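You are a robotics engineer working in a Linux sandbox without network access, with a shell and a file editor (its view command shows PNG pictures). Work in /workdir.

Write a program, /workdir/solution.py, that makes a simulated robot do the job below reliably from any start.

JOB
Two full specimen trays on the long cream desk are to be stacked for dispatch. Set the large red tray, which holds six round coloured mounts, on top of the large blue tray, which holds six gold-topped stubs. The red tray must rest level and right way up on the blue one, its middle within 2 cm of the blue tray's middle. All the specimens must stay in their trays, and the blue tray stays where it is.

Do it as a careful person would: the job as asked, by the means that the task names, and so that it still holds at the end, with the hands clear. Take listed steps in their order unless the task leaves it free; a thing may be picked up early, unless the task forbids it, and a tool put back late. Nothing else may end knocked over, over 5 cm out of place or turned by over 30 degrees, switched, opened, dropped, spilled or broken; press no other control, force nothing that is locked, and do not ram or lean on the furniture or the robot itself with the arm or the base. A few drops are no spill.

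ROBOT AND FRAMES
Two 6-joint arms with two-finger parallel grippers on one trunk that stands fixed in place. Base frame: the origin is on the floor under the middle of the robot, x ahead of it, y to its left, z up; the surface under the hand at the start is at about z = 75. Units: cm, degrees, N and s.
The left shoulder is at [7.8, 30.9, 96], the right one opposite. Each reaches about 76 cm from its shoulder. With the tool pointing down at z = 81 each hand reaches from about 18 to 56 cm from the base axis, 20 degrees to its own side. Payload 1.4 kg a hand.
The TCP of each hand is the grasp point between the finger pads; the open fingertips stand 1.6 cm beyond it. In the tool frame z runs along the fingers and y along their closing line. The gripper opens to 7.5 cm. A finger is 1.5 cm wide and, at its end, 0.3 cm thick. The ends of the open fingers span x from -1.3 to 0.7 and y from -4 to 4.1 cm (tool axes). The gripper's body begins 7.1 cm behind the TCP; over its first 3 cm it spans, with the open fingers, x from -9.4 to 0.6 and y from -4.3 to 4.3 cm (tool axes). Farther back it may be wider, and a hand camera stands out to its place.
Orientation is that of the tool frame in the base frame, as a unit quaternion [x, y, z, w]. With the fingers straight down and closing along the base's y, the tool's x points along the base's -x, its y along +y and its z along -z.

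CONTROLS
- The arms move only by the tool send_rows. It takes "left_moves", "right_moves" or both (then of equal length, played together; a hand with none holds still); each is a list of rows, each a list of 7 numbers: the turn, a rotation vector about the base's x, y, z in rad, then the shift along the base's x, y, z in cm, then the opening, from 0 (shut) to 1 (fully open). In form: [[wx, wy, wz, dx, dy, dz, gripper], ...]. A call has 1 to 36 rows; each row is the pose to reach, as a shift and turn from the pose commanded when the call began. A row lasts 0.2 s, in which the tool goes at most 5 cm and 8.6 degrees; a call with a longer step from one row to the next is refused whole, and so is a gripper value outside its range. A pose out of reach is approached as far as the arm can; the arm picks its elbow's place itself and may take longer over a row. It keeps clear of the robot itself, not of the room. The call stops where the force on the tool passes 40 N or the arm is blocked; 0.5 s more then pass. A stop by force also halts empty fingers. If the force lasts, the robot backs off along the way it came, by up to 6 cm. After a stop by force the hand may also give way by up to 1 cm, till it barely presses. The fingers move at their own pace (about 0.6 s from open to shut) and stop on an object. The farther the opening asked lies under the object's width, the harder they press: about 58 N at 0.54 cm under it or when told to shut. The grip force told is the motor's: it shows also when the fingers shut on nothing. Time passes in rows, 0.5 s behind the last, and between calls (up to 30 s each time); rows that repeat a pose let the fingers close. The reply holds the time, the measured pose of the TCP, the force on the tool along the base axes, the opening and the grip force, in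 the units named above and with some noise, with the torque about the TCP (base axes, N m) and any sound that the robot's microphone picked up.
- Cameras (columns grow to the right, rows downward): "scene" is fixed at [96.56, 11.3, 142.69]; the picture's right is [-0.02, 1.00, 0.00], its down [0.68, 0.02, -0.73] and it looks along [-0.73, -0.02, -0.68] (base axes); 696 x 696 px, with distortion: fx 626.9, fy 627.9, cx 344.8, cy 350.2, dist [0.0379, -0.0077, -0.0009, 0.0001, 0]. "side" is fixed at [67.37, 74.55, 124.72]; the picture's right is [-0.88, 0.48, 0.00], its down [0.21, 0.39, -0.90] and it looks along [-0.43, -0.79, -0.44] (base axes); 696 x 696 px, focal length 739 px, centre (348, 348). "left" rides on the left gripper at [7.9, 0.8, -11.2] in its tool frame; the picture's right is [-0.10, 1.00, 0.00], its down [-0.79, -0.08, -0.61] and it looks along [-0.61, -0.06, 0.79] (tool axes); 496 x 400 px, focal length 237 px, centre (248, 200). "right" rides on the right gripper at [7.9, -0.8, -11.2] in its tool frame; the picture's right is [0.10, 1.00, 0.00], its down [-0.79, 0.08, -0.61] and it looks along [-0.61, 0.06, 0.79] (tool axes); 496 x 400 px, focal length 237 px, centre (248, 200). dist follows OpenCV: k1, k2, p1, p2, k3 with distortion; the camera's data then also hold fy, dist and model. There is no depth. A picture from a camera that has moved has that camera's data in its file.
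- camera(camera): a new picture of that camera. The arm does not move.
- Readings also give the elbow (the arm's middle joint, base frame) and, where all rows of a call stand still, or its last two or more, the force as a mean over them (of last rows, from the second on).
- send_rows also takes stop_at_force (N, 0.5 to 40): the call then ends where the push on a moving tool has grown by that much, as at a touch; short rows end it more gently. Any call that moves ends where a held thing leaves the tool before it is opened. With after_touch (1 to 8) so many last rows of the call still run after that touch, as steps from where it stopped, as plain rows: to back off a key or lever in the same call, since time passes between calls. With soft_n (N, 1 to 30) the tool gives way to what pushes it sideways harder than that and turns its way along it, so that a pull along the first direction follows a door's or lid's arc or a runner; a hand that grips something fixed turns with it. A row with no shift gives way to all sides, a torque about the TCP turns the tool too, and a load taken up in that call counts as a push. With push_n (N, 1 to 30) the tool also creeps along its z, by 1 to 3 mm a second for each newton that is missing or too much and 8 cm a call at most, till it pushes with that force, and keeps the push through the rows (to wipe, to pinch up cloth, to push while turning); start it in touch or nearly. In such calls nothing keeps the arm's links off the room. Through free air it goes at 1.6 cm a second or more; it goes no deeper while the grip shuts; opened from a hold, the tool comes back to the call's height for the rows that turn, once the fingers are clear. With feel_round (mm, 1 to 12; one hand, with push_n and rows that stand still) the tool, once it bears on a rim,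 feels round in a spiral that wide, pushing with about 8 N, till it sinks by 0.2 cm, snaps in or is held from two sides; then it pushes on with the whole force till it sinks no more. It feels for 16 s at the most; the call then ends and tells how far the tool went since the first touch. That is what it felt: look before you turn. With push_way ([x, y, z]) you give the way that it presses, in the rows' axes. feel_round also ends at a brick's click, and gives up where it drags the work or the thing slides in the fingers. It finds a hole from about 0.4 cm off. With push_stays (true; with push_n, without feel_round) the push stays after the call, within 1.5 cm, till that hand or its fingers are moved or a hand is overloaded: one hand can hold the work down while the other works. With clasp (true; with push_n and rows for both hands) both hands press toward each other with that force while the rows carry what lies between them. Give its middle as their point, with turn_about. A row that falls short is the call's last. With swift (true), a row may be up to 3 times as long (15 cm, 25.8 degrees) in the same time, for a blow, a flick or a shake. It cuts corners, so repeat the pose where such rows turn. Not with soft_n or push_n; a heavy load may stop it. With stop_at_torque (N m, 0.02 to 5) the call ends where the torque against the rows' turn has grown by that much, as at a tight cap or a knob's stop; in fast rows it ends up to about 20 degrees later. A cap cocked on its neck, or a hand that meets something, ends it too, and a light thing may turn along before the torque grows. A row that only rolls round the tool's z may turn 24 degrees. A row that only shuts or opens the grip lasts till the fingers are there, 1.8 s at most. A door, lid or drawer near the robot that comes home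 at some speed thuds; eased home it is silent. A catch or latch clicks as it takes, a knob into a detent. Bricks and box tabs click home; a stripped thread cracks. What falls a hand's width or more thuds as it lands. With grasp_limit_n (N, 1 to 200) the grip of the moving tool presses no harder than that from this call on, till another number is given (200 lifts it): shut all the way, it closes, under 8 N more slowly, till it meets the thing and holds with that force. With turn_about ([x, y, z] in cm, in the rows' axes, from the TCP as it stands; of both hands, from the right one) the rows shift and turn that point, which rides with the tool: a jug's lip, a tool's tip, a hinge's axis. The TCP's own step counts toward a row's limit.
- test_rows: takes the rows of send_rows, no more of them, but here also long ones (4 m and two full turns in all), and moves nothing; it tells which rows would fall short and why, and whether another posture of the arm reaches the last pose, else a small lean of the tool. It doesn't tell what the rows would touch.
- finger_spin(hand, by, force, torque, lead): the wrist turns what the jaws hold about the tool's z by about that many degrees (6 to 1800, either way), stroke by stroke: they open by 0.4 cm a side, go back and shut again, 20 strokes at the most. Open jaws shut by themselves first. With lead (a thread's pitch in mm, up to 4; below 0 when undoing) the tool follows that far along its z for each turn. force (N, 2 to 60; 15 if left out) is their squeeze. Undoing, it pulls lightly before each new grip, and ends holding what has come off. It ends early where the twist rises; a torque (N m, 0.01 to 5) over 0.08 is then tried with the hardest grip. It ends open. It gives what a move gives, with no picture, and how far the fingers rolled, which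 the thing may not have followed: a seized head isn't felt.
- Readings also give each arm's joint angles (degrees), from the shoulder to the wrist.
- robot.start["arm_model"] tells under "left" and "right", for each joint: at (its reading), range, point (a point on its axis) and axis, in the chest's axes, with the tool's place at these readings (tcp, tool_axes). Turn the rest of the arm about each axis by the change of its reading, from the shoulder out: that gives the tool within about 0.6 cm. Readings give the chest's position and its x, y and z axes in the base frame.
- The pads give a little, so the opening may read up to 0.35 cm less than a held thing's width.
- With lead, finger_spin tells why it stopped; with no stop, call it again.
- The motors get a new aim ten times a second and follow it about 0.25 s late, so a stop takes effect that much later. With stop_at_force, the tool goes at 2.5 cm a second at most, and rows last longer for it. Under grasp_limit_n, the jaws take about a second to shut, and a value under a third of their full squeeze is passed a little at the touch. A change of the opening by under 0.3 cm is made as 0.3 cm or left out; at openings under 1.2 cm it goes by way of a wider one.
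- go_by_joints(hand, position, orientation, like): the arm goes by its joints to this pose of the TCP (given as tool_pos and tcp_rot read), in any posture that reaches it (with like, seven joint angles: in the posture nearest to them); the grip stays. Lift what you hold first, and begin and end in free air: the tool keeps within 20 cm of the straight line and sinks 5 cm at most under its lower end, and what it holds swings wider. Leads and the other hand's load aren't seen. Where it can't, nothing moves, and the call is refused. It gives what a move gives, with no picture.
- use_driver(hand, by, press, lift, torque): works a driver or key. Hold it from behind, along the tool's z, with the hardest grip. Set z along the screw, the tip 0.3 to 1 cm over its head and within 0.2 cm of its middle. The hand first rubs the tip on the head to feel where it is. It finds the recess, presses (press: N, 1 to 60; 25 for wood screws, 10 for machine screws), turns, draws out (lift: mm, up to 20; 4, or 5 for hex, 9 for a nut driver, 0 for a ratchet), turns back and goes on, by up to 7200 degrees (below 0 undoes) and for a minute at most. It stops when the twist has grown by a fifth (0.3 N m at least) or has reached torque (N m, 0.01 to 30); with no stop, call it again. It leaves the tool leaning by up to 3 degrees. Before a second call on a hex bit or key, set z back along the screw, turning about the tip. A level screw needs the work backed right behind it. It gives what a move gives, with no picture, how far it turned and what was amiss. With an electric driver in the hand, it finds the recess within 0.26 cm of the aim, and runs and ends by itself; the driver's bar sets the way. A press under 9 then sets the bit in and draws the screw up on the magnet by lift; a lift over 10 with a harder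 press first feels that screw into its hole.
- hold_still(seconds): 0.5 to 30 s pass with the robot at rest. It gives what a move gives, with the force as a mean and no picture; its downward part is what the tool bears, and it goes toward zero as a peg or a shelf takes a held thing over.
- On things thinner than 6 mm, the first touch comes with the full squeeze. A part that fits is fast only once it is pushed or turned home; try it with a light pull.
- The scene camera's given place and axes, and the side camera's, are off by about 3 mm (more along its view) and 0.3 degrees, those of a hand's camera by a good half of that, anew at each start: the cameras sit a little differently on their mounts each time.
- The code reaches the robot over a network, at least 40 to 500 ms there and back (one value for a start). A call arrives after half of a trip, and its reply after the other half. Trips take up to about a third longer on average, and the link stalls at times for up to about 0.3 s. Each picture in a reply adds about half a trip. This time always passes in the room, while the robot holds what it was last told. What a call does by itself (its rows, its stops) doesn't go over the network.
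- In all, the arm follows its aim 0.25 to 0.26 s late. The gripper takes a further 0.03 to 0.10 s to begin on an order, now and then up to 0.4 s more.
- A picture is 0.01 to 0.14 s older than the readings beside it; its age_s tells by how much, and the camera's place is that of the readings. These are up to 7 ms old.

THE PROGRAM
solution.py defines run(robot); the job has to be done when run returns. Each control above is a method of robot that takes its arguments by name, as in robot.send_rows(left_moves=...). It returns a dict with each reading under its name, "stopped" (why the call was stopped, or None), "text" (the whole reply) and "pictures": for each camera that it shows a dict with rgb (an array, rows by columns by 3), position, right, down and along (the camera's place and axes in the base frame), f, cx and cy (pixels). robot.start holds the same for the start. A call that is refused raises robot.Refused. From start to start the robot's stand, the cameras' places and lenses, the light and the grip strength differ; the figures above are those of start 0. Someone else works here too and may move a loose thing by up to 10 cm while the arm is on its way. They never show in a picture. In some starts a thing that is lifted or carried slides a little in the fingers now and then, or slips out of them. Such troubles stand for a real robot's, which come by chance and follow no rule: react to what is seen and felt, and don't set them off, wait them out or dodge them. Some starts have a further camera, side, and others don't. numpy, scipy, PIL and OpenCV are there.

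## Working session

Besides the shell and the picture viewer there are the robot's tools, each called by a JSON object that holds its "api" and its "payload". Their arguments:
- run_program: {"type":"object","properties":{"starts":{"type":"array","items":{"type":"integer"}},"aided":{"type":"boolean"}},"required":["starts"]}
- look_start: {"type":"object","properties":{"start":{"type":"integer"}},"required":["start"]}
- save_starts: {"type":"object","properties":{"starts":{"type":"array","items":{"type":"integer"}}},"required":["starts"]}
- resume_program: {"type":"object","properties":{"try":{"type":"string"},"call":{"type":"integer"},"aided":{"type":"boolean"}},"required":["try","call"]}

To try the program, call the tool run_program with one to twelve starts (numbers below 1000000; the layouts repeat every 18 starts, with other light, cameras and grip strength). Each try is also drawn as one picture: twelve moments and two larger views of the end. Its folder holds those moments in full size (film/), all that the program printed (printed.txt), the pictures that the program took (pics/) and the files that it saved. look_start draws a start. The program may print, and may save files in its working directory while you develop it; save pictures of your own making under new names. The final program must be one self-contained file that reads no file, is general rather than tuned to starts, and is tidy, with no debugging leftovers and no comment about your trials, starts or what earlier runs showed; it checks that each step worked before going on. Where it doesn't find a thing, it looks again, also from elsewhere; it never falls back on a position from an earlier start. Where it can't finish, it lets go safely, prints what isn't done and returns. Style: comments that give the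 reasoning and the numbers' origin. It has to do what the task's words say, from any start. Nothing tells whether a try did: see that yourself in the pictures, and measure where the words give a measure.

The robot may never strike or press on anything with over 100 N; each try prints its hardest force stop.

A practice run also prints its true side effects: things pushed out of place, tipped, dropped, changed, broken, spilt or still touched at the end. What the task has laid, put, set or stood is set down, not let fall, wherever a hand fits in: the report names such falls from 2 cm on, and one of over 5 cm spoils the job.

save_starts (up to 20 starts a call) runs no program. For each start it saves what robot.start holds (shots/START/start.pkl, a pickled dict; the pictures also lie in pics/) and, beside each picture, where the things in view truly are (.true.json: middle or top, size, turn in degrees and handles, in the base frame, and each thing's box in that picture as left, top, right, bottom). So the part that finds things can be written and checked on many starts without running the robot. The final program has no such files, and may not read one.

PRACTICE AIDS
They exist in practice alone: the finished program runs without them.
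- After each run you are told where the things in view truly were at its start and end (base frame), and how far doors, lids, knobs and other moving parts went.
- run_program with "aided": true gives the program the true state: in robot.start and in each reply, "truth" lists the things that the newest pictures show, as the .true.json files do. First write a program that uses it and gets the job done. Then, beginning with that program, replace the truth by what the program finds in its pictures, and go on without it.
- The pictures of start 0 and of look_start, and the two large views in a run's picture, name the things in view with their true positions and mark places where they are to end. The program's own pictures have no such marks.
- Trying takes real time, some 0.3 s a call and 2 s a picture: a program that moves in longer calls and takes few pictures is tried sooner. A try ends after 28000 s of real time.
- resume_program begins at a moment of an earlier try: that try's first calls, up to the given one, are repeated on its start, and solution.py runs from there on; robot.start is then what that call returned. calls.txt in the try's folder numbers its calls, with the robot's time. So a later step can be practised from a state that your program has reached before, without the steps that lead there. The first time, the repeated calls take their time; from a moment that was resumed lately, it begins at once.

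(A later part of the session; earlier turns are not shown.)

{"api": "run_program", "payload": {"starts": [1,2,3,4,5,6,7,8,9,10], "aided": true}}

```text
start 1: the program ran to its end; ended at 54 s after 76 calls; force stops 0; side effects: none; picture: runs/004_start1/film.png
truly, at the start (base frame, cm): spare tray middle [58.0, 12.7, 76.1], turned -135.0 degrees; spare tray middle [34.6, -10.6, 76.1], turned -135.0 degrees; silicon specimen stub middle [32.9, -15.9, 76.0], turned -135.0 degrees; silicon specimen stub middle [36.4, -12.4, 76.0], turned -135.0 degrees; pollen specimen stub middle [29.3, -12.4, 75.9], turned -135.0 degrees; pollen specimen stub middle [32.9, -8.8, 75.9], turned -135.0 degrees; silicon specimen stub middle [40.0, -8.8, 76.0], turned -135.0 degrees; pollen specimen stub middle [36.4, -5.3, 75.9], turned -135.0 degrees; magnetised broken bolt middle [42.1, -30.1, 76.4], turned -135.0 degrees; magnetised worn gear middle [47.4, -26.2, 75.7], turned -115.0 degrees; three-well stub holder middle [55.2, -19.8, 75.8], turned -135.0 degrees; polished steel mount middle [52.7, 11.0, 76.3], turned -135.0 degrees; polished steel mount middle [47.4, -36.1, 75.9], turned -135.0 degrees; polished brass mount middle [56.2, 14.5, 76.3], turned -135.0 degrees; impact test piece middle [53.0, -31.8, 75.5], turned -120.0 degrees; paint brush middle [38.8, -40.4, 75.4], turned -131.0 degrees
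truly, at the end (base frame, cm): spare tray middle [34.7, -10.5, 78.3], turned -135.0 degrees; spare tray middle [34.7, -10.6, 76.1], turned -135.0 degrees; polished brass mount middle [33.0, -8.8, 78.5], turned -135.0 degrees; polished steel mount middle [36.5, -5.3, 78.5], turned -135.0 degrees; polished steel mount middle [29.5, -12.4, 78.5], turned -135.0 degrees; polished steel mount middle [36.5, -12.3, 78.5], turned -135.0 degrees; polished copper mount middle [40.1, -8.8, 78.5], turned -135.0 degrees; polished brass mount middle [33.0, -15.9, 78.5], turned -135.0 degrees; magnetised broken bolt middle [42.1, -30.1, 76.4], turned -135.0 degrees; paint brush middle [38.8, -40.4, 75.4], turned -131.0 degrees; polished steel mount middle [47.4, -36.1, 75.9], turned -135.0 degrees; magnetised worn gear middle [47.4, -26.2, 75.7], turned -115.0 degrees; impact test piece middle [53.0, -31.8, 75.5], turned -120.0 degrees; three-well stub holder middle [55.2, -19.8, 75.8], turned -135.0 degrees; silver paint pot middle [50.2, -48.8, 76.1], turned -135.0 degrees; copper tape roll middle [57.6, -42.1, 75.4], turned -135.0 degrees
send left [-0.02 0.66 -0.86 | 0.5 0.3 0.1 deg] got [-0.02 0.56 -0.78 | 0.4 -0.1 -0.1 deg] None [-1.37, -1.06, 0.52] [0.32, -0.03, 0.07] 0.22 50.0 [57.9, 43.7, 0.0, 84.4, 54.2, 108.2, 103.8]
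  look down [(50, 50, 0.13), (5, 8, 0.43), (65, 65, 0.14), (20, 21, 0.27), (68, 70, 0.2), (60, 60, 0.25), (95, 102, 0.28), (52, 53, 0.29)] err [-0.38 -0.19 -0.64 | 1.6 -0.7 0.5 deg] vs grip [0.03 -0.01 -0.05 | -0.7 0.2 0.5 deg]
     red [34.45 -11.07 77.24 | yaw 45.2 p -0.2 r -0.7] blue [34.35 -10.95 75.02 | yaw 45.3 p -0.0 r 0.0] rel [-0.02 -0.15 2.21 | yaw -0.1 p -0.2 r -0.7] [([34.7, -10.7, 78.4], -135.0, 1), ([34.7, -10.6, 76.1], -135.0, 0)]
send left [0.02 0.07 -0.16 | 0.3 0.6 -0.0 deg] got [0.01 0.13 0.00 | 0.2 0.2 0.0 deg] None [-2.82, 3.24, -0.67] [0.2, -0.02, 0.03] 0.22 49.7 [57.7, 43.7, 0.0, 84.4, 54.5, 108.1, 103.7]
  look down2 [(53, 53, 0.16), (67, 67, 0.13), (28, 28, 0.35), (69, 71, 0.19), (76, 76, 0.27), (96, 98, 0.26), (52, 53, 0.26)] err [-0.49 -0.45 -0.56 | 2.3 -0.8 1.2 deg] vs grip [-0.27 -0.09 -0.01 | -0.5 -0.3 1.2 deg]
     red [34.48 -10.92 77.21 | yaw 45.2 p -0.1 r -0.2] blue [34.36 -10.98 75.02 | yaw 45.2 p -0.0 r 0.0] rel [0.12 -0.05 2.19 | yaw 0.0 p -0.1 r -0.2] [([34.7, -10.5, 78.3], -135.0, 0), ([34.7, -10.6, 76.1], -135.0, 0)]
send left [0.00 0.00 0.00 | 0.0 0.0 0.0 deg] got [0.25 -0.34 -0.01 | -0.9 -0.5 0.0 deg] None [-0.24, -2.0, -0.06] [0.1, -0.01, -0.04] 2.23 0.1 [57.7, 43.7, 0.0, 84.4, 53.5, 108.1, 103.7]
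  look open [(70, 70, 0.28), (62, 63, 0.13), (24, 24, 0.34), (58, 60, 0.23), (74, 74, 0.29), (92, 98, 0.28), (53, 53, 0.28)] err [0.01 -0.05 -0.69 | 1.6 -0.6 -0.1 deg] vs grip [0.30 -0.57 -0.15 | -2.1 0.7 -0.1 deg]
     red [34.49 -10.93 77.18 | yaw 45.2 p -0.2 r 0.1] blue [34.36 -10.97 75.02 | yaw 45.2 p -0.0 r 0.0] rel [0.12 -0.06 2.16 | yaw -0.0 p -0.1 r 0.1] [([34.7, -10.5, 78.3], -135.0, 0), ([34.7, -10.6, 76.1], -135.0, 0)]
send left [0.00 0.00 7.00 | 0.0 0.0 0.0 deg] got [0.16 0.17 6.19 | 0.7 0.7 0.2 deg] None [-0.22, -0.21, -2.14] [0.01, -0.11, -0.02] 2.23 0.1 [57.3, 39.8, 0.0, 76.4, 66.2, 108.0, 103.5]
  look up [(82, 82, 0.14), (75, 75, 0.12), (27, 27, 0.4), (82, 84, 0.21), (73, 73, 0.28), (114, 120, 0.23), (53, 56, 0.29)] err [0.13 -0.10 -0.75 | 1.3 -0.6 -0.2 deg] vs grip [0.59 -0.66 5.98 | -1.4 0.9 -0.1 deg]
     red [34.51 -10.93 77.18 | yaw 45.2 p -0.1 r 0.1] blue [34.37 -10.97 75.02 | yaw 45.3 p -0.0 r 0.0] rel [0.13 -0.07 2.17 | yaw -0.0 p -0.1 r 0.1] [([34.7, -10.5, 78.3], -135.0, 0), ([34.7, -10.6, 76.1], -135.0, 0)]

start 2: the program ran to its end; ended at 59 s after 76 calls; force stops 0; side effects: none; picture: runs/004_start2/film.png
truly, at the start (base frame, cm): spare tray middle [54.4, 16.3, 76.1], turned -135.0 degrees; spare tray middle [31.1, -7.1, 76.1], turned -135.0 degrees; silicon specimen stub middle [32.9, -8.8, 76.0], turned -135.0 degrees; silicon specimen stub middle [36.4, -5.3, 76.0], turned -135.0 degrees; silicon specimen stub middle [29.3, -12.4, 76.0], turned -135.0 degrees; pollen specimen stub middle [29.3, -5.3, 75.9], turned -135.0 degrees; pollen specimen stub middle [32.9, -1.8, 75.9], turned -135.0 degrees; pollen specimen stub middle [25.8, -8.8, 75.9], turned -135.0 degrees; magnetised worn gear middle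 [43.8, -22.6, 75.7], turned -115.0 degrees; magnetised broken bolt middle [38.5, -26.5, 76.4], turned -135.0 degrees; three-well stub holder middle [51.6, -16.3, 75.8], turned -135.0 degrees; impact test piece middle [49.5, -28.3, 75.5], turned -120.0 degrees; polished steel mount middle [49.1, 14.5, 76.3], turned -135.0 degrees; polished steel mount middle [43.8, -32.5, 75.9], turned -135.0 degrees; polished brass mount middle [52.7, 18.0, 76.3], turned -135.0 degrees; paint brush middle [35.2, -36.9, 75.4], turned -131.0 degrees
truly, at the end (base frame, cm): spare tray middle [31.1, -6.9, 78.3], turned -135.0 degrees; spare tray middle [31.1, -7.1, 76.1], turned -135.0 degrees; polished brass mount middle [29.3, -5.1, 78.5], turned -134.0 degrees; polished steel mount middle [32.8, -1.6, 78.5], turned -134.0 degrees; polished steel mount middle [25.8, -8.7, 78.5], turned -135.0 degrees; polished steel mount middle [32.8, -8.6, 78.5], turned -135.0 degrees; polished copper mount middle [36.4, -5.1, 78.5], turned -134.0 degrees; polished brass mount middle [29.3, -12.2, 78.5], turned -135.0 degrees; magnetised broken bolt middle [38.5, -26.5, 76.4], turned -135.0 degrees; paint brush middle [35.2, -36.9, 75.4], turned -131.0 degrees; polished steel mount middle [43.8, -32.5, 75.9], turned -135.0 degrees; magnetised worn gear middle [43.8, -22.6, 75.7], turned -115.0 degrees; impact test piece middle [49.5, -28.3, 75.5], turned -120.0 degrees; lab beaker middle [22.6, -45.3, 79.7], turned -135.0 degrees; three-well stub holder middle [51.6, -16.3, 75.8], turned -135.0 degrees; silver paint pot middle [46.7, -45.3, 76.1], turned -135.0 degrees
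1), ([31.1, -7.1, 76.1], -135.0, 0)]
send left [-0.19 0.20 -0.94 | 0.3 0.2 0.1 deg] got [-0.19 0.27 -0.80 | 0.4 0.2 0.1 deg] None [-0.47, 0.2, 2.46] [0.12, 0.03, 0.02] 0.22 52.9 [55.8, 35.3, 0.0, 99.9, 50.4, 105.2, 101.8]
  look down [(52, 52, 0.15), (64, 64, 0.17), (17, 17, 0.6), (64, 66, 0.28), (74, 75, 0.37), (89, 90, 0.2), (68, 69, 0.33)] err [-1.66 -1.33 0.19 | 0.1 -3.1 0.6 deg] vs grip [-0.12 -0.07 0.42 | -0.4 1.8 1.1 deg]
     red [30.42 -6.77 77.20 | yaw 45.3 p -0.1 r 0.4] blue [30.36 -6.83 75.01 | yaw 45.4 p -0.0 r 0.0] rel [0.09 0.00 2.19 | yaw -0.1 p -0.1 r 0.4] [([31.1, -7.0, 78.3], -135.0, 0), ([31.1, -7.1, 76.1], -135.0, 0)]
send left [-0.05 -0.07 -0.25 | -0.3 -0.3 -0.0 deg] got [0.02 0.00 -0.01 | -0.0 0.1 0.0 deg] None [0.81, -3.23, 2.53] [0.23, 0.05, 0.0] 0.22 53.7 [55.7, 35.3, 0.0, 99.9, 50.3, 105.1, 101.8]
  look down2 [(53, 53, 0.16), (63, 63, 0.18), (14, 14, 0.56), (55, 58, 0.27), (73, 74, 0.34), (89, 90, 0.18), (71, 71, 0.35)] err [-1.76 -1.43 0.21 | 0.3 -3.2 0.8 deg] vs grip [-0.23 -0.06 0.43 | -0.3 1.7 1.3 deg]
     red [30.43 -6.78 77.21 | yaw 45.3 p -0.1 r 0.4] blue [30.36 -6.83 75.01 | yaw 45.4 p -0.0 r 0.0] rel [0.08 -0.00 2.20 | yaw -0.1 p -0.1 r 0.4] [([31.1, -7.0, 78.3], -135.0, 0), ([31.1, -7.1, 76.1], -135.0, 0)]
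send left [0.00 0.00 0.00 | 0.0 0.0 0.0 deg] got [-0.16 0.11 0.03 | 0.2 0.1 -0.2 deg] None [-0.08, -0.16, 0.11] [0.03, -0.01, 0.03] 2.24 0.1 [55.8, 35.2, 0.0, 99.9, 50.7, 105.2, 101.7]
  look open [(65, 65, 0.21), (0, 2, 9), (60, 61, 0.23), (31, 31, 0.44), (68, 69, 0.33), (72, 73, 0.35), (92, 93, 0.21), (71, 71, 0.34)] err [-1.31 -1.11 0.12 | -0.7 -3.0 0.1 deg] vs grip [0.28 -0.02 0.37 | -0.6 2.5 0.2 deg]
     red [30.39 -6.73 77.19 | yaw 45.5 p -0.1 r 0.5] blue [30.37 -6.84 75.02 | yaw 45.5 p -0.0 r -0.0] rel [0.10 0.07 2.18 | yaw -0.0 p -0.1 r 0.5] [([31.1, -6.9, 78.3], -135.0, 0), ([31.1, -7.1, 76.1], -135.0, 0)]
send left [0.00 0.00 7.00 | 0.0 0.0 0.0 deg] got [0.40 -0.48 6.02 | -1.1 -0.7 0.3 deg] None [-0.26, 0.87, -2.57] [-0.04, -0.03, -0.01] 2.24 0.1 [55.7, 29.6, 0.0, 93.8, 61.1, 105.2, 102.0]
  look up [(85, 85, 0.13), (73, 73, 0.2), (32, 32, 0.4), (70, 71, 0.31), (74, 75, 0.39), (92, 93, 0.25), (71, 71, 0.32)] err [-1.14 -1.21 0.09 | -0.4 -2.9 0.1 deg] vs grip [0.26 -0.78 6.35 | -1.9 2.6 0.4 deg]
     red [30.37 -6.71 77.20 | yaw 45.4 p -0.1 r 0.7] blue [30.38 -6.84 75.02 | yaw 45.4 p -0.0 r -0.0] rel [0.10 0.10 2.18 | yaw 0.0 p -0.1 r 0.7] [([31.1, -6.9, 78.3], -135.0, 0), ([31.1, -7.1, 76.1], -135.0, 0)]

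start 3: the program ran to its end; ended at 88 s after 76 calls; force stops 0; side effects: none; picture: runs/004_start3/film.png
truly, at the start (base frame, cm): spare tray middle [58.0, 5.7, 76.1], turned -135.0 degrees; spare tray middle [34.6, -17.7, 76.1], turned -135.0 degrees; pollen specimen stub middle [32.9, -15.9, 75.9], turned -135.0 degrees; pollen specimen stub middle [29.3, -19.4, 75.9], turned -135.0 degrees; pollen specimen stub middle [36.4, -12.4, 75.9], turned -135.0 degrees; silicon specimen stub middle [36.4, -19.4, 76.0], turned -135.0 degrees; silicon specimen stub middle [32.9, -23.0, 76.0], turned -135.0 degrees; silicon specimen stub middle [40.0, -15.9, 76.0], turned -135.0 degrees; polished steel mount middle [52.7, 3.9, 76.3], turned -135.0 degrees; polished brass mount middle [56.2, 7.4, 76.3], turned -135.0 degrees; magnetised broken bolt middle [42.1, -37.1, 76.4], turned -135.0 degrees; polished brass mount middle [56.2, 0.4, 76.3], turned -135.0 degrees; magnetised worn gear middle [47.4, -33.2, 75.7], turned -115.0 degrees; polished steel mount middle [59.8, 11.0, 76.3], turned -135.0 degrees; polished steel mount middle [59.8, 3.9, 76.3], turned -135.0 degrees; three-well stub holder middle [55.2, -26.9, 75.8], turned -135.0 degrees
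truly, at the end (base frame, cm): spare tray middle [34.6, -17.8, 78.3], turned -135.0 degrees; spare tray middle [34.7, -17.7, 76.1], turned -135.0 degrees; polished brass mount middle [32.8, -16.1, 78.5], turned -135.0 degrees; polished steel mount middle [36.3, -12.5, 78.5], turned -135.0 degrees; polished steel mount middle [29.3, -19.6, 78.5], turned -135.0 degrees; polished steel mount middle [36.4, -19.6, 78.5], turned -135.0 degrees; polished copper mount middle [39.9, -16.1, 78.5], turned -135.0 degrees; polished brass mount middle [32.9, -23.1, 78.5], turned -135.0 degrees; magnetised broken bolt middle [42.1, -37.1, 76.4], turned -135.0 degrees; magnetised worn gear middle [47.4, -33.2, 75.7], turned -115.0 degrees; polished steel mount middle [47.4, -43.1, 75.9], turned -135.0 degrees; paint brush middle [38.8, -47.5, 75.4], turned -131.0 degrees; three-well stub holder middle [55.2, -26.9, 75.8], turned -135.0 degrees; silver paint pot middle [50.2, -55.9, 76.1], turned -135.0 degrees; copper tape roll middle [57.6, -49.1, 75.4], turned -135.0 degrees; single stub holder middle [64.0, -33.6, 75.8], turned -135.0 degrees
.1], -135.0, 0)]
send left [0.22 0.08 -0.62 | 0.2 0.1 0.1 deg] got [0.11 0.03 -0.59 | 0.3 0.1 0.2 deg] None [-3.91, 7.7, -0.5] [0.14, 0.02, -0.02] 0.24 55.9 [62.6, 58.9, 0.0, 57.2, 67.5, 106.7, 112.5]
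  look down [(49, 49, 0.08), (0, 1, 9), (53, 54, 0.15), (8, 9, 0.4), (98, 100, 0.27), (39, 76, 0.5), (110, 114, 0.3), (51, 68, 0.47)] err [0.32 0.68 -0.25 | 3.8 0.0 -3.3 deg] vs grip [0.13 -0.11 -0.19 | -0.3 0.4 0.6 deg]
     red [34.53 -17.61 77.23 | yaw 44.9 p 0.0 r -0.1] blue [34.43 -17.40 75.01 | yaw 46.2 p -0.0 r -0.0] rel [-0.08 -0.21 2.23 | yaw -1.3 p 0.0 r -0.1] [([34.5, -17.8, 78.3], -135.0, 0), ([34.7, -17.7, 76.1], -135.0, 0)]
send left [0.12 0.12 -0.22 | 0.1 0.0 0.0 deg] got [0.05 0.00 -0.01 | 0.0 -0.0 0.0 deg] None [-2.01, 2.11, 0.39] [0.22, -0.06, 0.06] 0.24 55.9 [62.5, 58.9, 0.0, 57.2, 67.5, 106.7, 112.4]
  look down2 [(49, 49, 0.09), (53, 54, 0.18), (8, 8, 0.32), (103, 104, 0.23), (58, 76, 0.41), (105, 112, 0.28), (35, 39, 0.41)] err [0.33 0.65 -0.25 | 3.9 0.1 -3.1 deg] vs grip [0.14 -0.15 -0.20 | -0.3 0.3 0.8 deg]
     red [34.55 -17.61 77.23 | yaw 44.9 p -0.0 r -0.0] blue [34.64 -17.49 75.03 | yaw 44.9 p -0.0 r -0.0] rel [-0.15 -0.03 2.20 | yaw 0.0 p -0.0 r -0.0] [([34.5, -17.8, 78.3], -135.0, 0), ([34.7, -17.7, 76.1], -135.0, 0)]
send left [0.00 0.00 0.00 | 0.0 0.0 0.0 deg] got [0.27 -0.41 -0.04 | -1.0 -0.7 0.0 deg] None [0.93, -3.01, 0.47] [0.08, 0.08, 0.01] 2.24 0.0 [62.5, 59.0, 0.0, 57.3, 66.2, 106.9, 112.4]
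  look open [(68, 68, 0.15), (45, 45, 0.15), (8, 8, 0.53), (86, 89, 0.28), (67, 76, 0.44), (107, 107, 0.35), (33, 37, 0.46)] err [0.53 0.75 -0.35 | 3.8 -0.0 -3.3 deg] vs grip [0.24 -0.69 -0.32 | -1.5 0.7 0.6 deg]
     red [34.57 -17.62 77.22 | yaw 44.9 p -0.0 r -0.1] blue [34.63 -17.50 75.03 | yaw 44.9 p 0.0 r -0.0] rel [-0.12 -0.04 2.19 | yaw -0.0 p -0.1 r -0.1] [([34.6, -17.8, 78.3], -135.0, 0), ([34.7, -17.7, 76.1], -135.0, 0)]
send left [0.00 0.00 7.00 | 0.0 0.0 0.0 deg] got [0.03 0.09 6.06 | 0.6 0.4 0.0 deg] None [-1.1, 1.43, -2.12] [-0.06, 0.01, 0.0] 2.24 0.1 [62.4, 57.4, 0.0, 46.4, 79.2, 106.9, 112.3]
  look up [(83, 83, 0.08), (64, 64, 0.17), (6, 6, 0.62), (98, 100, 0.27), (74, 76, 0.42), (129, 129, 0.28), (34, 37, 0.54)] err [0.59 0.68 -0.37 | 3.7 -0.1 -3.4 deg] vs grip [0.32 -0.75 5.73 | -0.9 0.5 0.6 deg]
     red [34.57 -17.62 77.22 | yaw 44.9 p -0.1 r -0.1] blue [34.62 -17.52 75.04 | yaw 44.9 p 0.0 r -0.0] rel [-0.10 -0.03 2.18 | yaw -0.0 p -0.1 r -0.1] [([34.6, -17.8, 78.3], -135.0, 0), ([34.7, -17.7, 76.1], -135.0, 0)]

start 4: the program ran to its end; ended at 80 s after 76 calls; force stops 0; side effects: none; picture: runs/004_start4/film.png
truly, at the start (base frame, cm): spare tray middle [58.0, 12.7, 76.1], turned -135.0 degrees; spare tray middle [34.6, -10.6, 76.1], turned -135.0 degrees; pollen specimen stub middle [32.9, -8.8, 75.9], turned -135.0 degrees; pollen specimen stub middle [29.3, -12.4, 75.9], turned -135.0 degrees; silicon specimen stub middle [36.4, -12.4, 76.0], turned -135.0 degrees; silicon specimen stub middle [32.9, -15.9, 76.0], turned -135.0 degrees; pollen specimen stub middle [36.4, -5.3, 75.9], turned -135.0 degrees; silicon specimen stub middle [40.0, -8.8, 76.0], turned -135.0 degrees; polished steel mount middle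 [52.7, 11.0, 76.3], turned -135.0 degrees; polished brass mount middle [56.2, 14.5, 76.3], turned -135.0 degrees; polished brass mount middle [56.2, 7.4, 76.3], turned -135.0 degrees; magnetised broken bolt middle [42.1, -30.1, 76.4], turned -135.0 degrees; magnetised worn gear middle [47.4, -26.2, 75.7], turned -115.0 degrees; polished steel mount middle [59.8, 18.0, 76.3], turned -135.0 degrees; polished steel mount middle [59.8, 11.0, 76.3], turned -135.0 degrees; three-well stub holder middle [55.2, -19.8, 75.8], turned -135.0 degrees
truly, at the end (base frame, cm): spare tray middle [34.5, -10.7, 78.3], turned -135.0 degrees; spare tray middle [34.7, -10.6, 76.1], turned -135.0 degrees; polished brass mount middle [32.6, -8.8, 78.5], turned -134.0 degrees; polished steel mount middle [36.2, -5.3, 78.5], turned -135.0 degrees; polished steel mount middle [29.1, -12.4, 78.5], turned -135.0 degrees; polished steel mount middle [36.2, -12.4, 78.5], turned -135.0 degrees; polished copper mount middle [39.7, -8.8, 78.5], turned -136.0 degrees; polished brass mount middle [32.7, -15.9, 78.5], turned -135.0 degrees; magnetised broken bolt middle [42.1, -30.1, 76.4], turned -135.0 degrees; paint brush middle [38.8, -40.4, 75.4], turned -131.0 degrees; polished steel mount middle [47.4, -36.1, 75.9], turned -135.0 degrees; magnetised worn gear middle [47.4, -26.2, 75.7], turned -115.0 degrees; impact test piece middle [53.0, -31.8, 75.5], turned -120.0 degrees; lab beaker middle [26.2, -48.8, 79.7], turned -135.0 degrees; ethanol bottle cap middle [36.1, -57.3, 87.2], turned -135.0 degrees; three-well stub holder middle [55.2, -19.8, 75.8], turned -135.0 degrees
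 left [0.21 0.17 -0.62 | 0.2 -0.3 -0.1 deg] got [0.12 0.04 -0.53 | 0.0 -0.3 -0.1 deg] None [0.61, -2.24, 0.29] [0.27, 0.13, 0.04] 0.23 52.9 [58.3, 45.1, 0.0, 83.3, 55.2, 111.3, 103.7]
  look down [(46, 46, 0.08), (0, 1, 9), (61, 61, 0.16), (1, 1, 0.14), (87, 89, 0.18), (76, 76, 0.26), (117, 118, 0.28), (51, 55, 0.37)] err [-1.29 -0.46 0.01 | -1.0 2.1 0.5 deg] vs grip [0.15 0.28 0.03 | -0.6 0.2 0.2 deg]
     red [34.04 -11.23 77.21 | yaw 44.9 p 0.4 r -0.1] blue [34.09 -11.11 74.99 | yaw 44.9 p 0.0 r -0.0] rel [-0.12 -0.05 2.22 | yaw -0.0 p 0.4 r -0.1] [([34.5, -10.8, 78.3], -135.0, 0), ([34.7, -10.6, 76.1], -135.0, 0)]
send left [0.10 0.14 -0.20 | 0.3 -0.2 -0.0 deg] got [0.02 0.03 -0.03 | 0.0 -0.1 -0.0 deg] None [-1.09, 0.94, 1.58] [0.09, 0.12, 0.04] 0.23 53.2 [58.3, 45.1, 0.0, 83.3, 55.2, 111.5, 103.7]
  look down2 [(46, 46, 0.08), (0, 1, 9), (61, 61, 0.19), (1, 1, 0.14), (87, 88, 0.21), (78, 78, 0.26), (110, 110, 0.29), (55, 57, 0.39)] err [-1.26 -0.48 0.03 | -1.1 2.1 0.5 deg] vs grip [0.16 0.26 0.04 | -0.6 0.2 0.2 deg]
     red [34.06 -11.22 77.20 | yaw 44.8 p 0.3 r -0.1] blue [34.09 -11.12 74.99 | yaw 45.0 p 0.0 r -0.0] rel [-0.10 -0.05 2.21 | yaw -0.1 p 0.3 r -0.1] [([34.5, -10.8, 78.3], -135.0, 0), ([34.7, -10.6, 76.1], -135.0, 0)]
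send left [0.00 0.00 0.00 | 0.0 0.0 0.0 deg] got [0.24 -0.32 0.02 | -0.6 -0.6 -0.2 deg] None [-0.36, -0.42, 0.48] [0.02, 0.09, 0.04] 2.23 0.1 [58.3, 45.1, 0.0, 83.4, 54.2, 111.7, 103.7]
  look open [(67, 67, 0.29), (0, 1, 9), (51, 52, 0.09), (1, 1, 0.11), (112, 114, 0.16), (77, 77, 0.27), (108, 109, 0.27), (55, 57, 0.44)] err [-1.01 -0.44 -0.06 | -1.1 2.0 0.3 deg] vs grip [0.33 -0.32 -0.04 | -1.8 0.3 -0.1 deg]
     red [34.02 -11.19 77.17 | yaw 44.8 p 0.2 r 0.1] blue [34.10 -11.11 74.99 | yaw 44.9 p 0.0 r -0.0] rel [-0.11 0.00 2.18 | yaw -0.1 p 0.2 r 0.1] [([34.5, -10.7, 78.3], -135.0, 0), ([34.7, -10.6, 76.1], -135.0, 0)]
send left [0.00 0.00 7.00 | 0.0 0.0 0.0 deg] got [0.07 0.07 6.05 | 0.5 0.3 0.1 deg] None [0.42, -1.78, -2.22] [-0.07, 0.05, 0.03] 2.23 0.2 [58.2, 41.0, 0.0, 76.0, 66.3, 111.7, 103.6]
  look up [(84, 84, 0.15), (69, 69, 0.11), (2, 2, 0.21), (112, 114, 0.15), (78, 78, 0.28), (125, 130, 0.3), (55, 57, 0.4)] err [-0.91 -0.40 -0.12 | -1.4 2.0 0.1 deg] vs grip [0.49 -0.36 5.95 | -1.4 0.3 -0.1 deg]
     red [34.02 -11.18 77.18 | yaw 44.8 p 0.2 r 0.1] blue [34.09 -11.12 74.99 | yaw 45.0 p 0.0 r -0.0] rel [-0.10 0.01 2.18 | yaw -0.2 p 0.2 r 0.1] [([34.5, -10.7, 78.3], -135.0, 0), ([34.7, -10.6, 76.1], -135.0, 0)]

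start 5: the program ran to its end; ended at 72 s after 76 calls; force stops 0; side effects: none; picture: runs/004_start5/film.png
truly, at the start (base frame, cm): spare tray middle [54.4, 16.3, 76.1], turned -135.0 degrees; spare tray middle [31.1, -7.1, 76.1], turned -135.0 degrees; polished steel mount middle [49.1, 14.5, 76.3], turned -135.0 degrees; polished brass mount middle [52.7, 18.0, 76.3], turned -135.0 degrees; pollen specimen stub middle [25.8, -8.8, 75.9], turned -135.0 degrees; pollen specimen stub middle [29.3, -5.3, 75.9], turned -135.0 degrees; silicon specimen stub middle [29.3, -12.4, 76.0], turned -135.0 degrees; silicon specimen stub middle [32.9, -8.8, 76.0], turned -135.0 degrees; pollen specimen stub middle [32.9, -1.8, 75.9], turned -135.0 degrees; silicon specimen stub middle [36.4, -5.3, 76.0], turned -135.0 degrees; polished steel mount middle [56.2, 21.6, 76.3], turned -135.0 degrees; polished brass mount middle [52.7, 11.0, 76.3], turned -135.0 degrees; polished steel mount middle [56.2, 14.5, 76.3], turned -135.0 degrees; polished copper mount middle [59.7, 18.0, 76.3], turned -135.0 degrees; magnetised broken bolt middle [38.5, -26.5, 76.4], turned -135.0 degrees; magnetised worn gear middle [43.8, -22.6, 75.7], turned -115.0 degrees
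truly, at the end (base frame, cm): spare tray middle [31.2, -7.1, 78.3], turned -135.0 degrees; spare tray middle [31.1, -7.1, 76.1], turned -135.0 degrees; polished brass mount middle [29.4, -5.3, 78.5], turned -135.0 degrees; polished steel mount middle [32.9, -1.7, 78.5], turned -135.0 degrees; polished steel mount middle [25.8, -8.8, 78.5], turned -134.0 degrees; polished steel mount middle [33.0, -8.9, 78.5], turned -135.0 degrees; polished copper mount middle [36.4, -5.2, 78.5], turned -134.0 degrees; polished brass mount middle [29.4, -12.3, 78.5], turned -135.0 degrees; magnetised broken bolt middle [38.5, -26.5, 76.4], turned -135.0 degrees; paint brush middle [35.3, -36.9, 75.4], turned -131.0 degrees; polished steel mount middle [43.8, -32.5, 75.9], turned -135.0 degrees; magnetised worn gear middle [43.8, -22.6, 75.7], turned -115.0 degrees; impact test piece middle [49.5, -28.3, 75.5], turned -120.0 degrees; lab beaker middle [22.6, -45.3, 79.7], turned -135.0 degrees; three-well stub holder middle [51.6, -16.3, 75.8], turned -135.0 degrees; silver paint pot middle [46.7, -45.2, 76.1], turned -135.0 degrees
 ([31.1, -7.1, 76.1], -135.0, 0)]
send left [0.01 0.02 -0.83 | 0.3 0.2 -0.3 deg] got [0.06 0.02 -0.75 | -0.1 -0.1 0.1 deg] None [-0.62, -0.07, 0.4] [0.21, 0.08, 0.04] 0.24 54.3 [60.6, 31.7, 0.0, 104.1, 42.9, 105.9, 108.1]
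  look down [(52, 52, 0.14), (7, 8, 0.39), (70, 70, 0.21), (17, 17, 0.15), (64, 68, 0.27), (35, 37, 0.4), (88, 89, 0.23), (57, 58, 0.28)] err [-0.75 1.35 -0.29 | 6.1 1.2 -0.5 deg] vs grip [-0.61 0.29 0.69 | -0.9 1.5 1.1 deg]
     red [30.44 -7.13 77.24 | yaw 45.2 p 0.1 r -0.3] blue [30.26 -7.11 75.00 | yaw 45.1 p -0.0 r 0.0] rel [0.11 -0.14 2.23 | yaw 0.1 p 0.1 r -0.3] [([31.2, -7.1, 78.4], -135.0, 0), ([31.1, -7.1, 76.1], -135.0, 0)]
send left [-0.07 -0.00 -0.20 | 0.3 0.1 -0.2 deg] got [0.00 0.03 -0.01 | 0.2 0.2 -0.3 deg] None [-2.0, 2.31, 0.67] [0.11, 0.0, 0.05] 0.24 53.6 [60.5, 31.8, 0.0, 104.0, 43.1, 105.8, 107.9]
  look down2 [(51, 51, 0.1), (1, 1, 0.08), (72, 72, 0.18), (16, 17, 0.16), (61, 67, 0.22), (35, 35, 0.3), (92, 93, 0.22), (56, 56, 0.28)] err [-0.83 1.30 -0.25 | 6.2 1.2 -0.4 deg] vs grip [-0.69 0.29 0.73 | -0.8 1.5 1.1 deg]
     red [30.39 -7.11 77.20 | yaw 45.0 p 0.1 r -0.0] blue [30.27 -7.12 75.01 | yaw 44.9 p -0.0 r 0.0] rel [0.09 -0.08 2.19 | yaw 0.0 p 0.1 r -0.0] [([31.2, -7.1, 78.3], -135.0, 0), ([31.1, -7.1, 76.1], -135.0, 0)]
send left [0.00 0.00 0.00 | 0.0 0.0 0.0 deg] got [0.17 -0.31 0.13 | -0.5 -0.3 -0.0 deg] None [-2.55, 3.68, 0.73] [0.04, 0.0, 0.0] 2.23 0.0 [60.5, 31.8, 0.0, 103.6, 42.8, 105.8, 107.9]
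  look open [(64, 69, 0.12), (64, 64, 0.22), (16, 16, 0.2), (74, 78, 0.23), (37, 37, 0.34), (94, 95, 0.21), (52, 52, 0.27)] err [-0.34 1.60 -0.40 | 5.6 1.3 -1.1 deg] vs grip [-0.23 -0.14 0.72 | -1.8 2.1 0.2 deg]
     red [30.42 -7.13 77.17 | yaw 45.1 p 0.1 r 0.1] blue [30.27 -7.11 75.00 | yaw 45.1 p -0.0 r 0.0] rel [0.10 -0.12 2.17 | yaw 0.0 p 0.1 r 0.1] [([31.2, -7.1, 78.3], -135.0, 0), ([31.1, -7.1, 76.1], -135.0, 0)]
send left [0.00 0.00 7.00 | 0.0 0.0 0.0 deg] got [0.10 -0.11 6.10 | 0.5 0.3 -0.1 deg] None [-0.02, 0.08, -2.13] [0.0, -0.03, 0.01] 2.23 0.0 [60.5, 26.9, 0.0, 95.9, 56.0, 105.8, 107.7]
  look up [(83, 83, 0.2), (81, 81, 0.19), (15, 15, 0.18), (85, 87, 0.24), (36, 36, 0.31), (89, 90, 0.23), (54, 54, 0.26)] err [0.05 1.81 -0.58 | 4.8 1.3 -1.8 deg] vs grip [0.20 -0.42 6.66 | -1.6 2.6 -0.5 deg]
     red [30.41 -7.14 77.16 | yaw 45.2 p 0.1 r 0.1] blue [30.28 -7.14 75.00 | yaw 45.1 p -0.0 r 0.0] rel [0.09 -0.09 2.16 | yaw 0.1 p 0.1 r 0.1] [([31.2, -7.1, 78.3], -135.0, 0), ([31.1, -7.1, 76.1], -135.0, 0)]

start 6: the program ran to its end; ended at 51 s after 76 calls; force stops 0; side effects: none; picture: runs/004_start6/film.png
truly, at the start (base frame, cm): spare tray middle [58.0, 5.7, 76.1], turned -135.0 degrees; spare tray middle [34.6, -17.7, 76.1], turned -135.0 degrees; polished steel mount middle [52.7, 3.9, 76.3], turned -135.0 degrees; polished brass mount middle [56.2, 7.4, 76.3], turned -135.0 degrees; pollen specimen stub middle [29.3, -19.4, 75.9], turned -135.0 degrees; pollen specimen stub middle [32.9, -15.9, 75.9], turned -135.0 degrees; silicon specimen stub middle [32.9, -23.0, 76.0], turned -135.0 degrees; silicon specimen stub middle [36.4, -19.4, 76.0], turned -135.0 degrees; pollen specimen stub middle [36.4, -12.4, 75.9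], turned -135.0 degrees; polished brass mount middle [56.2, 0.4, 76.3], turned -135.0 degrees; polished steel mount middle [59.8, 11.0, 76.3], turned -135.0 degrees; silicon specimen stub middle [40.0, -15.9, 76.0], turned -135.0 degrees; polished steel mount middle [59.8, 3.9, 76.3], turned -135.0 degrees; polished copper mount middle [63.3, 7.4, 76.3], turned -135.0 degrees; magnetised broken bolt middle [42.1, -37.1, 76.4], turned -135.0 degrees; magnetised worn gear middle [47.4, -33.2, 75.7], turned -115.0 degrees
truly, at the end (base frame, cm): spare tray middle [34.6, -17.8, 78.3], turned -135.0 degrees; spare tray middle [34.7, -17.7, 76.1], turned -135.0 degrees; polished brass mount middle [32.8, -16.0, 78.5], turned -135.0 degrees; polished steel mount middle [36.3, -12.5, 78.5], turned -135.0 degrees; polished steel mount middle [29.3, -19.5, 78.5], turned -135.0 degrees; polished steel mount middle [36.3, -19.5, 78.5], turned -135.0 degrees; polished copper mount middle [39.9, -16.0, 78.5], turned -135.0 degrees; polished brass mount middle [32.8, -23.1, 78.5], turned -135.0 degrees; magnetised broken bolt middle [42.1, -37.1, 76.4], turned -135.0 degrees; paint brush middle [38.8, -47.5, 75.4], turned -131.0 degrees; polished steel mount middle [47.4, -43.1, 75.9], turned -135.0 degrees; magnetised worn gear middle [47.4, -33.2, 75.7], turned -115.0 degrees; impact test piece middle [53.0, -38.9, 75.5], turned -120.0 degrees; lab beaker middle [26.2, -55.9, 79.7], turned -135.0 degrees; ethanol bottle cap middle [36.1, -64.3, 87.2], turned -135.0 degrees; three-well stub holder middle [55.2, -26.9, 75.8], turned -135.0 degrees
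3 0.10 -0.50 | -0.1 -0.2 0.0 deg] got [0.14 -0.04 -0.25 | -0.2 -0.1 -0.1 deg] None [-1.95, 2.01, -1.56] [0.2, 0.07, 0.03] 0.23 52.3 [61.3, 61.0, 0.0, 52.0, 72.8, 108.4, 107.5]
  look down [(53, 53, 0.2), (1, 2, 0.18), (66, 67, 0.14), (28, 28, 0.24), (76, 77, 0.16), (80, 80, 0.22), (86, 112, 0.25), (42, 47, 0.29)] err [-1.15 -0.86 -0.38 | -0.5 -0.1 0.6 deg] vs grip [0.09 0.01 0.12 | -0.3 0.8 1.0 deg]
     red [34.16 -18.06 77.35 | yaw 44.8 p 0.3 r -0.0] blue [34.28 -17.90 74.99 | yaw 44.9 p 0.0 r 0.0] rel [-0.20 -0.03 2.37 | yaw -0.0 p 0.2 r -0.0] [([34.5, -17.8, 78.5], -135.0, 0), ([34.6, -17.7, 76.1], -135.0, 0)]
send left [0.10 0.12 -0.36 | 0.2 -0.2 0.1 deg] got [0.05 0.07 -0.15 | -0.1 -0.1 -0.0 deg] None [1.42, -4.35, 0.72] [0.18, 0.11, 0.0] 0.23 52.6 [61.3, 60.9, 0.0, 52.5, 72.3, 108.5, 107.4]
  look down2 [(54, 54, 0.16), (1, 3, 0.68), (67, 68, 0.19), (20, 20, 0.26), (74, 75, 0.17), (80, 80, 0.22), (117, 118, 0.32), (41, 44, 0.29)] err [-1.27 -1.02 -0.39 | -0.2 -0.1 1.0 deg] vs grip [-0.11 0.03 0.10 | -0.4 0.6 1.4 deg]
     red [34.24 -18.02 77.20 | yaw 44.8 p 0.2 r 0.1] blue [34.28 -17.89 74.99 | yaw 44.9 p 0.0 r 0.0] rel [-0.12 -0.06 2.21 | yaw -0.1 p 0.2 r 0.1] [([34.6, -17.8, 78.3], -135.0, 0), ([34.7, -17.7, 76.1], -135.0, 0)]
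send left [0.00 0.00 0.00 | 0.0 0.0 0.0 deg] got [-0.09 0.05 0.02 | 0.2 0.2 -0.2 deg] None [-1.46, 2.63, -0.41] [-0.02, 0.0, -0.02] 2.23 0.2 [61.3, 61.0, 0.0, 52.4, 72.6, 108.4, 107.4]
  look open [(64, 66, 0.2), (0, 2, 9), (64, 64, 0.2), (19, 19, 0.25), (75, 76, 0.19), (80, 80, 0.21), (119, 120, 0.32), (40, 44, 0.26)] err [-0.98 -0.83 -0.42 | -0.8 -0.1 0.4 deg] vs grip [0.20 0.05 0.08 | -0.6 1.0 0.6 deg]
     red [34.23 -18.01 77.19 | yaw 44.8 p 0.2 r 0.2] blue [34.27 -17.89 74.99 | yaw 44.9 p 0.0 r 0.0] rel [-0.11 -0.05 2.20 | yaw -0.0 p 0.2 r 0.2] [([34.6, -17.8, 78.3], -135.0, 0), ([34.7, -17.7, 76.1], -135.0, 0)]
send left [0.00 0.00 7.00 | 0.0 0.0 0.0 deg] got [0.44 -0.46 6.79 | -1.2 -0.9 0.4 deg] None [-0.36, 0.24, -1.21] [0.0, 0.08, -0.02] 2.23 0.0 [61.2, 59.8, 0.0, 39.2, 85.6, 108.7, 107.5]
  look up [(84, 85, 0.17), (74, 75, 0.16), (21, 21, 0.28), (85, 86, 0.18), (80, 80, 0.22), (123, 123, 0.27), (41, 47, 0.29)] err [-0.57 -0.50 -0.56 | -1.5 0.2 -0.7 deg] vs grip [0.68 -0.62 6.74 | -2.4 2.0 -0.1 deg]
     red [34.23 -18.01 77.18 | yaw 44.7 p 0.2 r 0.2] blue [34.27 -17.90 74.98 | yaw 44.8 p 0.0 r 0.0] rel [-0.11 -0.05 2.20 | yaw -0.1 p 0.2 r 0.2] [([34.6, -17.8, 78.3], -135.0, 0), ([34.7, -17.7, 76.1], -135.0, 0)]

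start 7: the program ran to its end; ended at 81 s after 76 calls; force stops 0; side effects: none; picture: runs/004_start7/film.png
truly, at the start (base frame, cm): spare tray middle [58.0, 12.7, 76.1], turned -135.0 degrees; spare tray middle [34.6, -10.6, 76.1], turned -135.0 degrees; silicon specimen stub middle [32.9, -15.9, 76.0], turned -135.0 degrees; pollen specimen stub middle [29.3, -12.4, 75.9], turned -135.0 degrees; polished steel mount middle [52.7, 11.0, 76.3], turned -135.0 degrees; silicon specimen stub middle [36.4, -12.4, 76.0], turned -135.0 degrees; pollen specimen stub middle [32.9, -8.8, 75.9], turned -135.0 degrees; silicon specimen stub middle [40.0, -8.8, 76.0], turned -135.0 degrees; pollen specimen stub middle [36.4, -5.3, 75.9], turned -135.0 degrees; polished brass mount middle [56.2, 14.5, 76.3], turned -135.0 degrees; polished brass mount middle [56.2, 7.4, 76.3], turned -135.0 degrees; polished steel mount middle [59.8, 18.0, 76.3], turned -135.0 degrees; polished steel mount middle [59.8, 11.0, 76.3], turned -135.0 degrees; magnetised broken bolt middle [42.1, -30.1, 76.4], turned -135.0 degrees; magnetised worn gear middle [47.4, -26.2, 75.7], turned -115.0 degrees; polished copper mount middle [63.3, 14.5, 76.3], turned -135.0 degrees
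truly, at the end (base frame, cm): spare tray middle [34.6, -10.6, 78.3], turned -135.0 degrees; spare tray middle [34.7, -10.6, 76.1], turned -135.0 degrees; polished brass mount middle [32.8, -8.9, 78.5], turned -135.0 degrees; polished steel mount middle [36.3, -5.4, 78.5], turned -135.0 degrees; polished steel mount middle [29.3, -12.4, 78.5], turned -135.0 degrees; polished steel mount middle [36.4, -12.4, 78.5], turned -135.0 degrees; polished copper mount middle [39.9, -8.9, 78.5], turned -135.0 degrees; polished brass mount middle [32.8, -16.0, 78.5], turned -135.0 degrees; magnetised broken bolt middle [42.1, -30.1, 76.4], turned -135.0 degrees; paint brush middle [38.8, -40.4, 75.4], turned -131.0 degrees; polished steel mount middle [47.4, -36.1, 75.9], turned -135.0 degrees; magnetised worn gear middle [47.4, -26.2, 75.7], turned -115.0 degrees; impact test piece middle [53.0, -31.8, 75.5], turned -120.0 degrees; lab beaker middle [26.2, -48.8, 79.7], turned -135.0 degrees; ethanol bottle cap middle [36.1, -57.3, 87.2], turned -135.0 degrees; three-well stub holder middle [55.2, -19.8, 75.8], turned -135.0 degrees
34.6, -10.6, 76.1], -135.0, 0)]
send left [0.09 0.25 -0.76 | 0.1 0.2 0.1 deg] got [-0.01 0.21 -0.63 | 0.0 0.0 0.0 deg] None [0.0, -2.29, 1.6] [0.17, 0.08, 0.04] 0.25 53.0 [57.2, 46.1, 0.0, 82.0, 57.7, 109.8, 103.9]
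  look down [(50, 50, 0.23), (62, 62, 0.21), (27, 27, 0.54), (96, 99, 0.26), (78, 80, 0.3), (101, 103, 0.21), (52, 52, 0.19)] err [-1.83 -1.36 0.21 | -1.4 -0.5 0.9 deg] vs grip [-0.55 0.27 -0.00 | 0.0 -0.1 1.5 deg]
     red [34.04 -10.88 77.24 | yaw 45.2 p 0.1 r -0.3] blue [34.08 -10.79 75.02 | yaw 45.0 p -0.0 r 0.0] rel [-0.09 -0.03 2.23 | yaw 0.2 p 0.1 r -0.3] [([34.5, -10.6, 78.3], -135.0, 0), ([34.7, -10.6, 76.1], -135.0, 0)]
send left [0.07 0.01 -0.21 | 0.3 0.1 -0.1 deg] got [0.02 0.00 0.00 | 0.1 0.1 -0.1 deg] None [-3.94, 5.01, 1.13] [0.11, 0.06, 0.04] 0.25 53.5 [57.1, 46.4, 0.0, 81.6, 58.1, 109.8, 103.9]
  look down2 [(53, 53, 0.11), (59, 59, 0.14), (18, 21, 0.42), (97, 100, 0.26), (80, 80, 0.23), (105, 107, 0.23), (52, 52, 0.25)] err [-2.06 -1.60 0.26 | -1.0 -0.7 1.5 deg] vs grip [-0.90 0.25 0.05 | 0.1 -0.5 2.1 deg]
     red [34.05 -10.87 77.22 | yaw 45.2 p 0.1 r -0.1] blue [34.09 -10.78 75.02 | yaw 44.9 p 0.0 r 0.0] rel [-0.09 -0.03 2.20 | yaw 0.3 p 0.1 r -0.1] [([34.6, -10.6, 78.3], -135.0, 0), ([34.7, -10.6, 76.1], -135.0, 0)]
send left [0.00 0.00 0.00 | 0.0 0.0 0.0 deg] got [-0.14 0.02 0.01 | 0.2 0.2 -0.1 deg] None [-0.1, -0.2, 0.22] [0.0, 0.03, -0.01] 2.25 0.0 [57.3, 46.3, 0.0, 81.7, 58.2, 109.8, 103.8]
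  look open [(63, 68, 0.16), (52, 53, 0.16), (23, 23, 0.47), (87, 89, 0.22), (75, 80, 0.29), (99, 102, 0.24), (52, 52, 0.21)] err [-1.38 -1.12 0.12 | -1.8 -0.4 0.1 deg] vs grip [-0.19 0.21 -0.11 | -0.2 0.2 0.8 deg]
     red [34.05 -10.85 77.22 | yaw 45.1 p 0.1 r 0.1] blue [34.10 -10.79 75.02 | yaw 45.0 p -0.0 r 0.0] rel [-0.08 -0.00 2.20 | yaw 0.0 p 0.1 r 0.1] [([34.6, -10.6, 78.3], -135.0, 0), ([34.7, -10.6, 76.1], -135.0, 0)]
send left [0.00 0.00 7.00 | 0.0 0.0 0.0 deg] got [0.54 -0.27 5.98 | -0.8 -0.5 0.4 deg] None [0.77, -1.64, -2.31] [-0.01, 0.01, 0.05] 2.25 0.1 [56.8, 42.0, 0.0, 75.0, 68.4, 109.7, 103.7]
  look up [(82, 82, 0.13), (66, 66, 0.14), (16, 20, 0.32), (116, 118, 0.25), (80, 80, 0.26), (122, 125, 0.2), (52, 53, 0.24)] err [-1.09 -0.99 0.05 | -2.1 -0.4 -0.5 deg] vs grip [0.31 -0.44 5.82 | -1.2 0.7 0.4 deg]
     red [34.06 -10.87 77.21 | yaw 45.2 p 0.1 r 0.1] blue [34.09 -10.78 75.02 | yaw 44.9 p 0.0 r 0.0] rel [-0.09 -0.05 2.19 | yaw 0.3 p 0.1 r 0.1] [([34.6, -10.6, 78.3], -135.0, 0), ([34.7, -10.6, 76.1], -135.0, 0)]

start 8: the program ran to its end; ended at 52 s after 76 calls; force stops 0; side effects: none; picture: runs/004_start8/film.png
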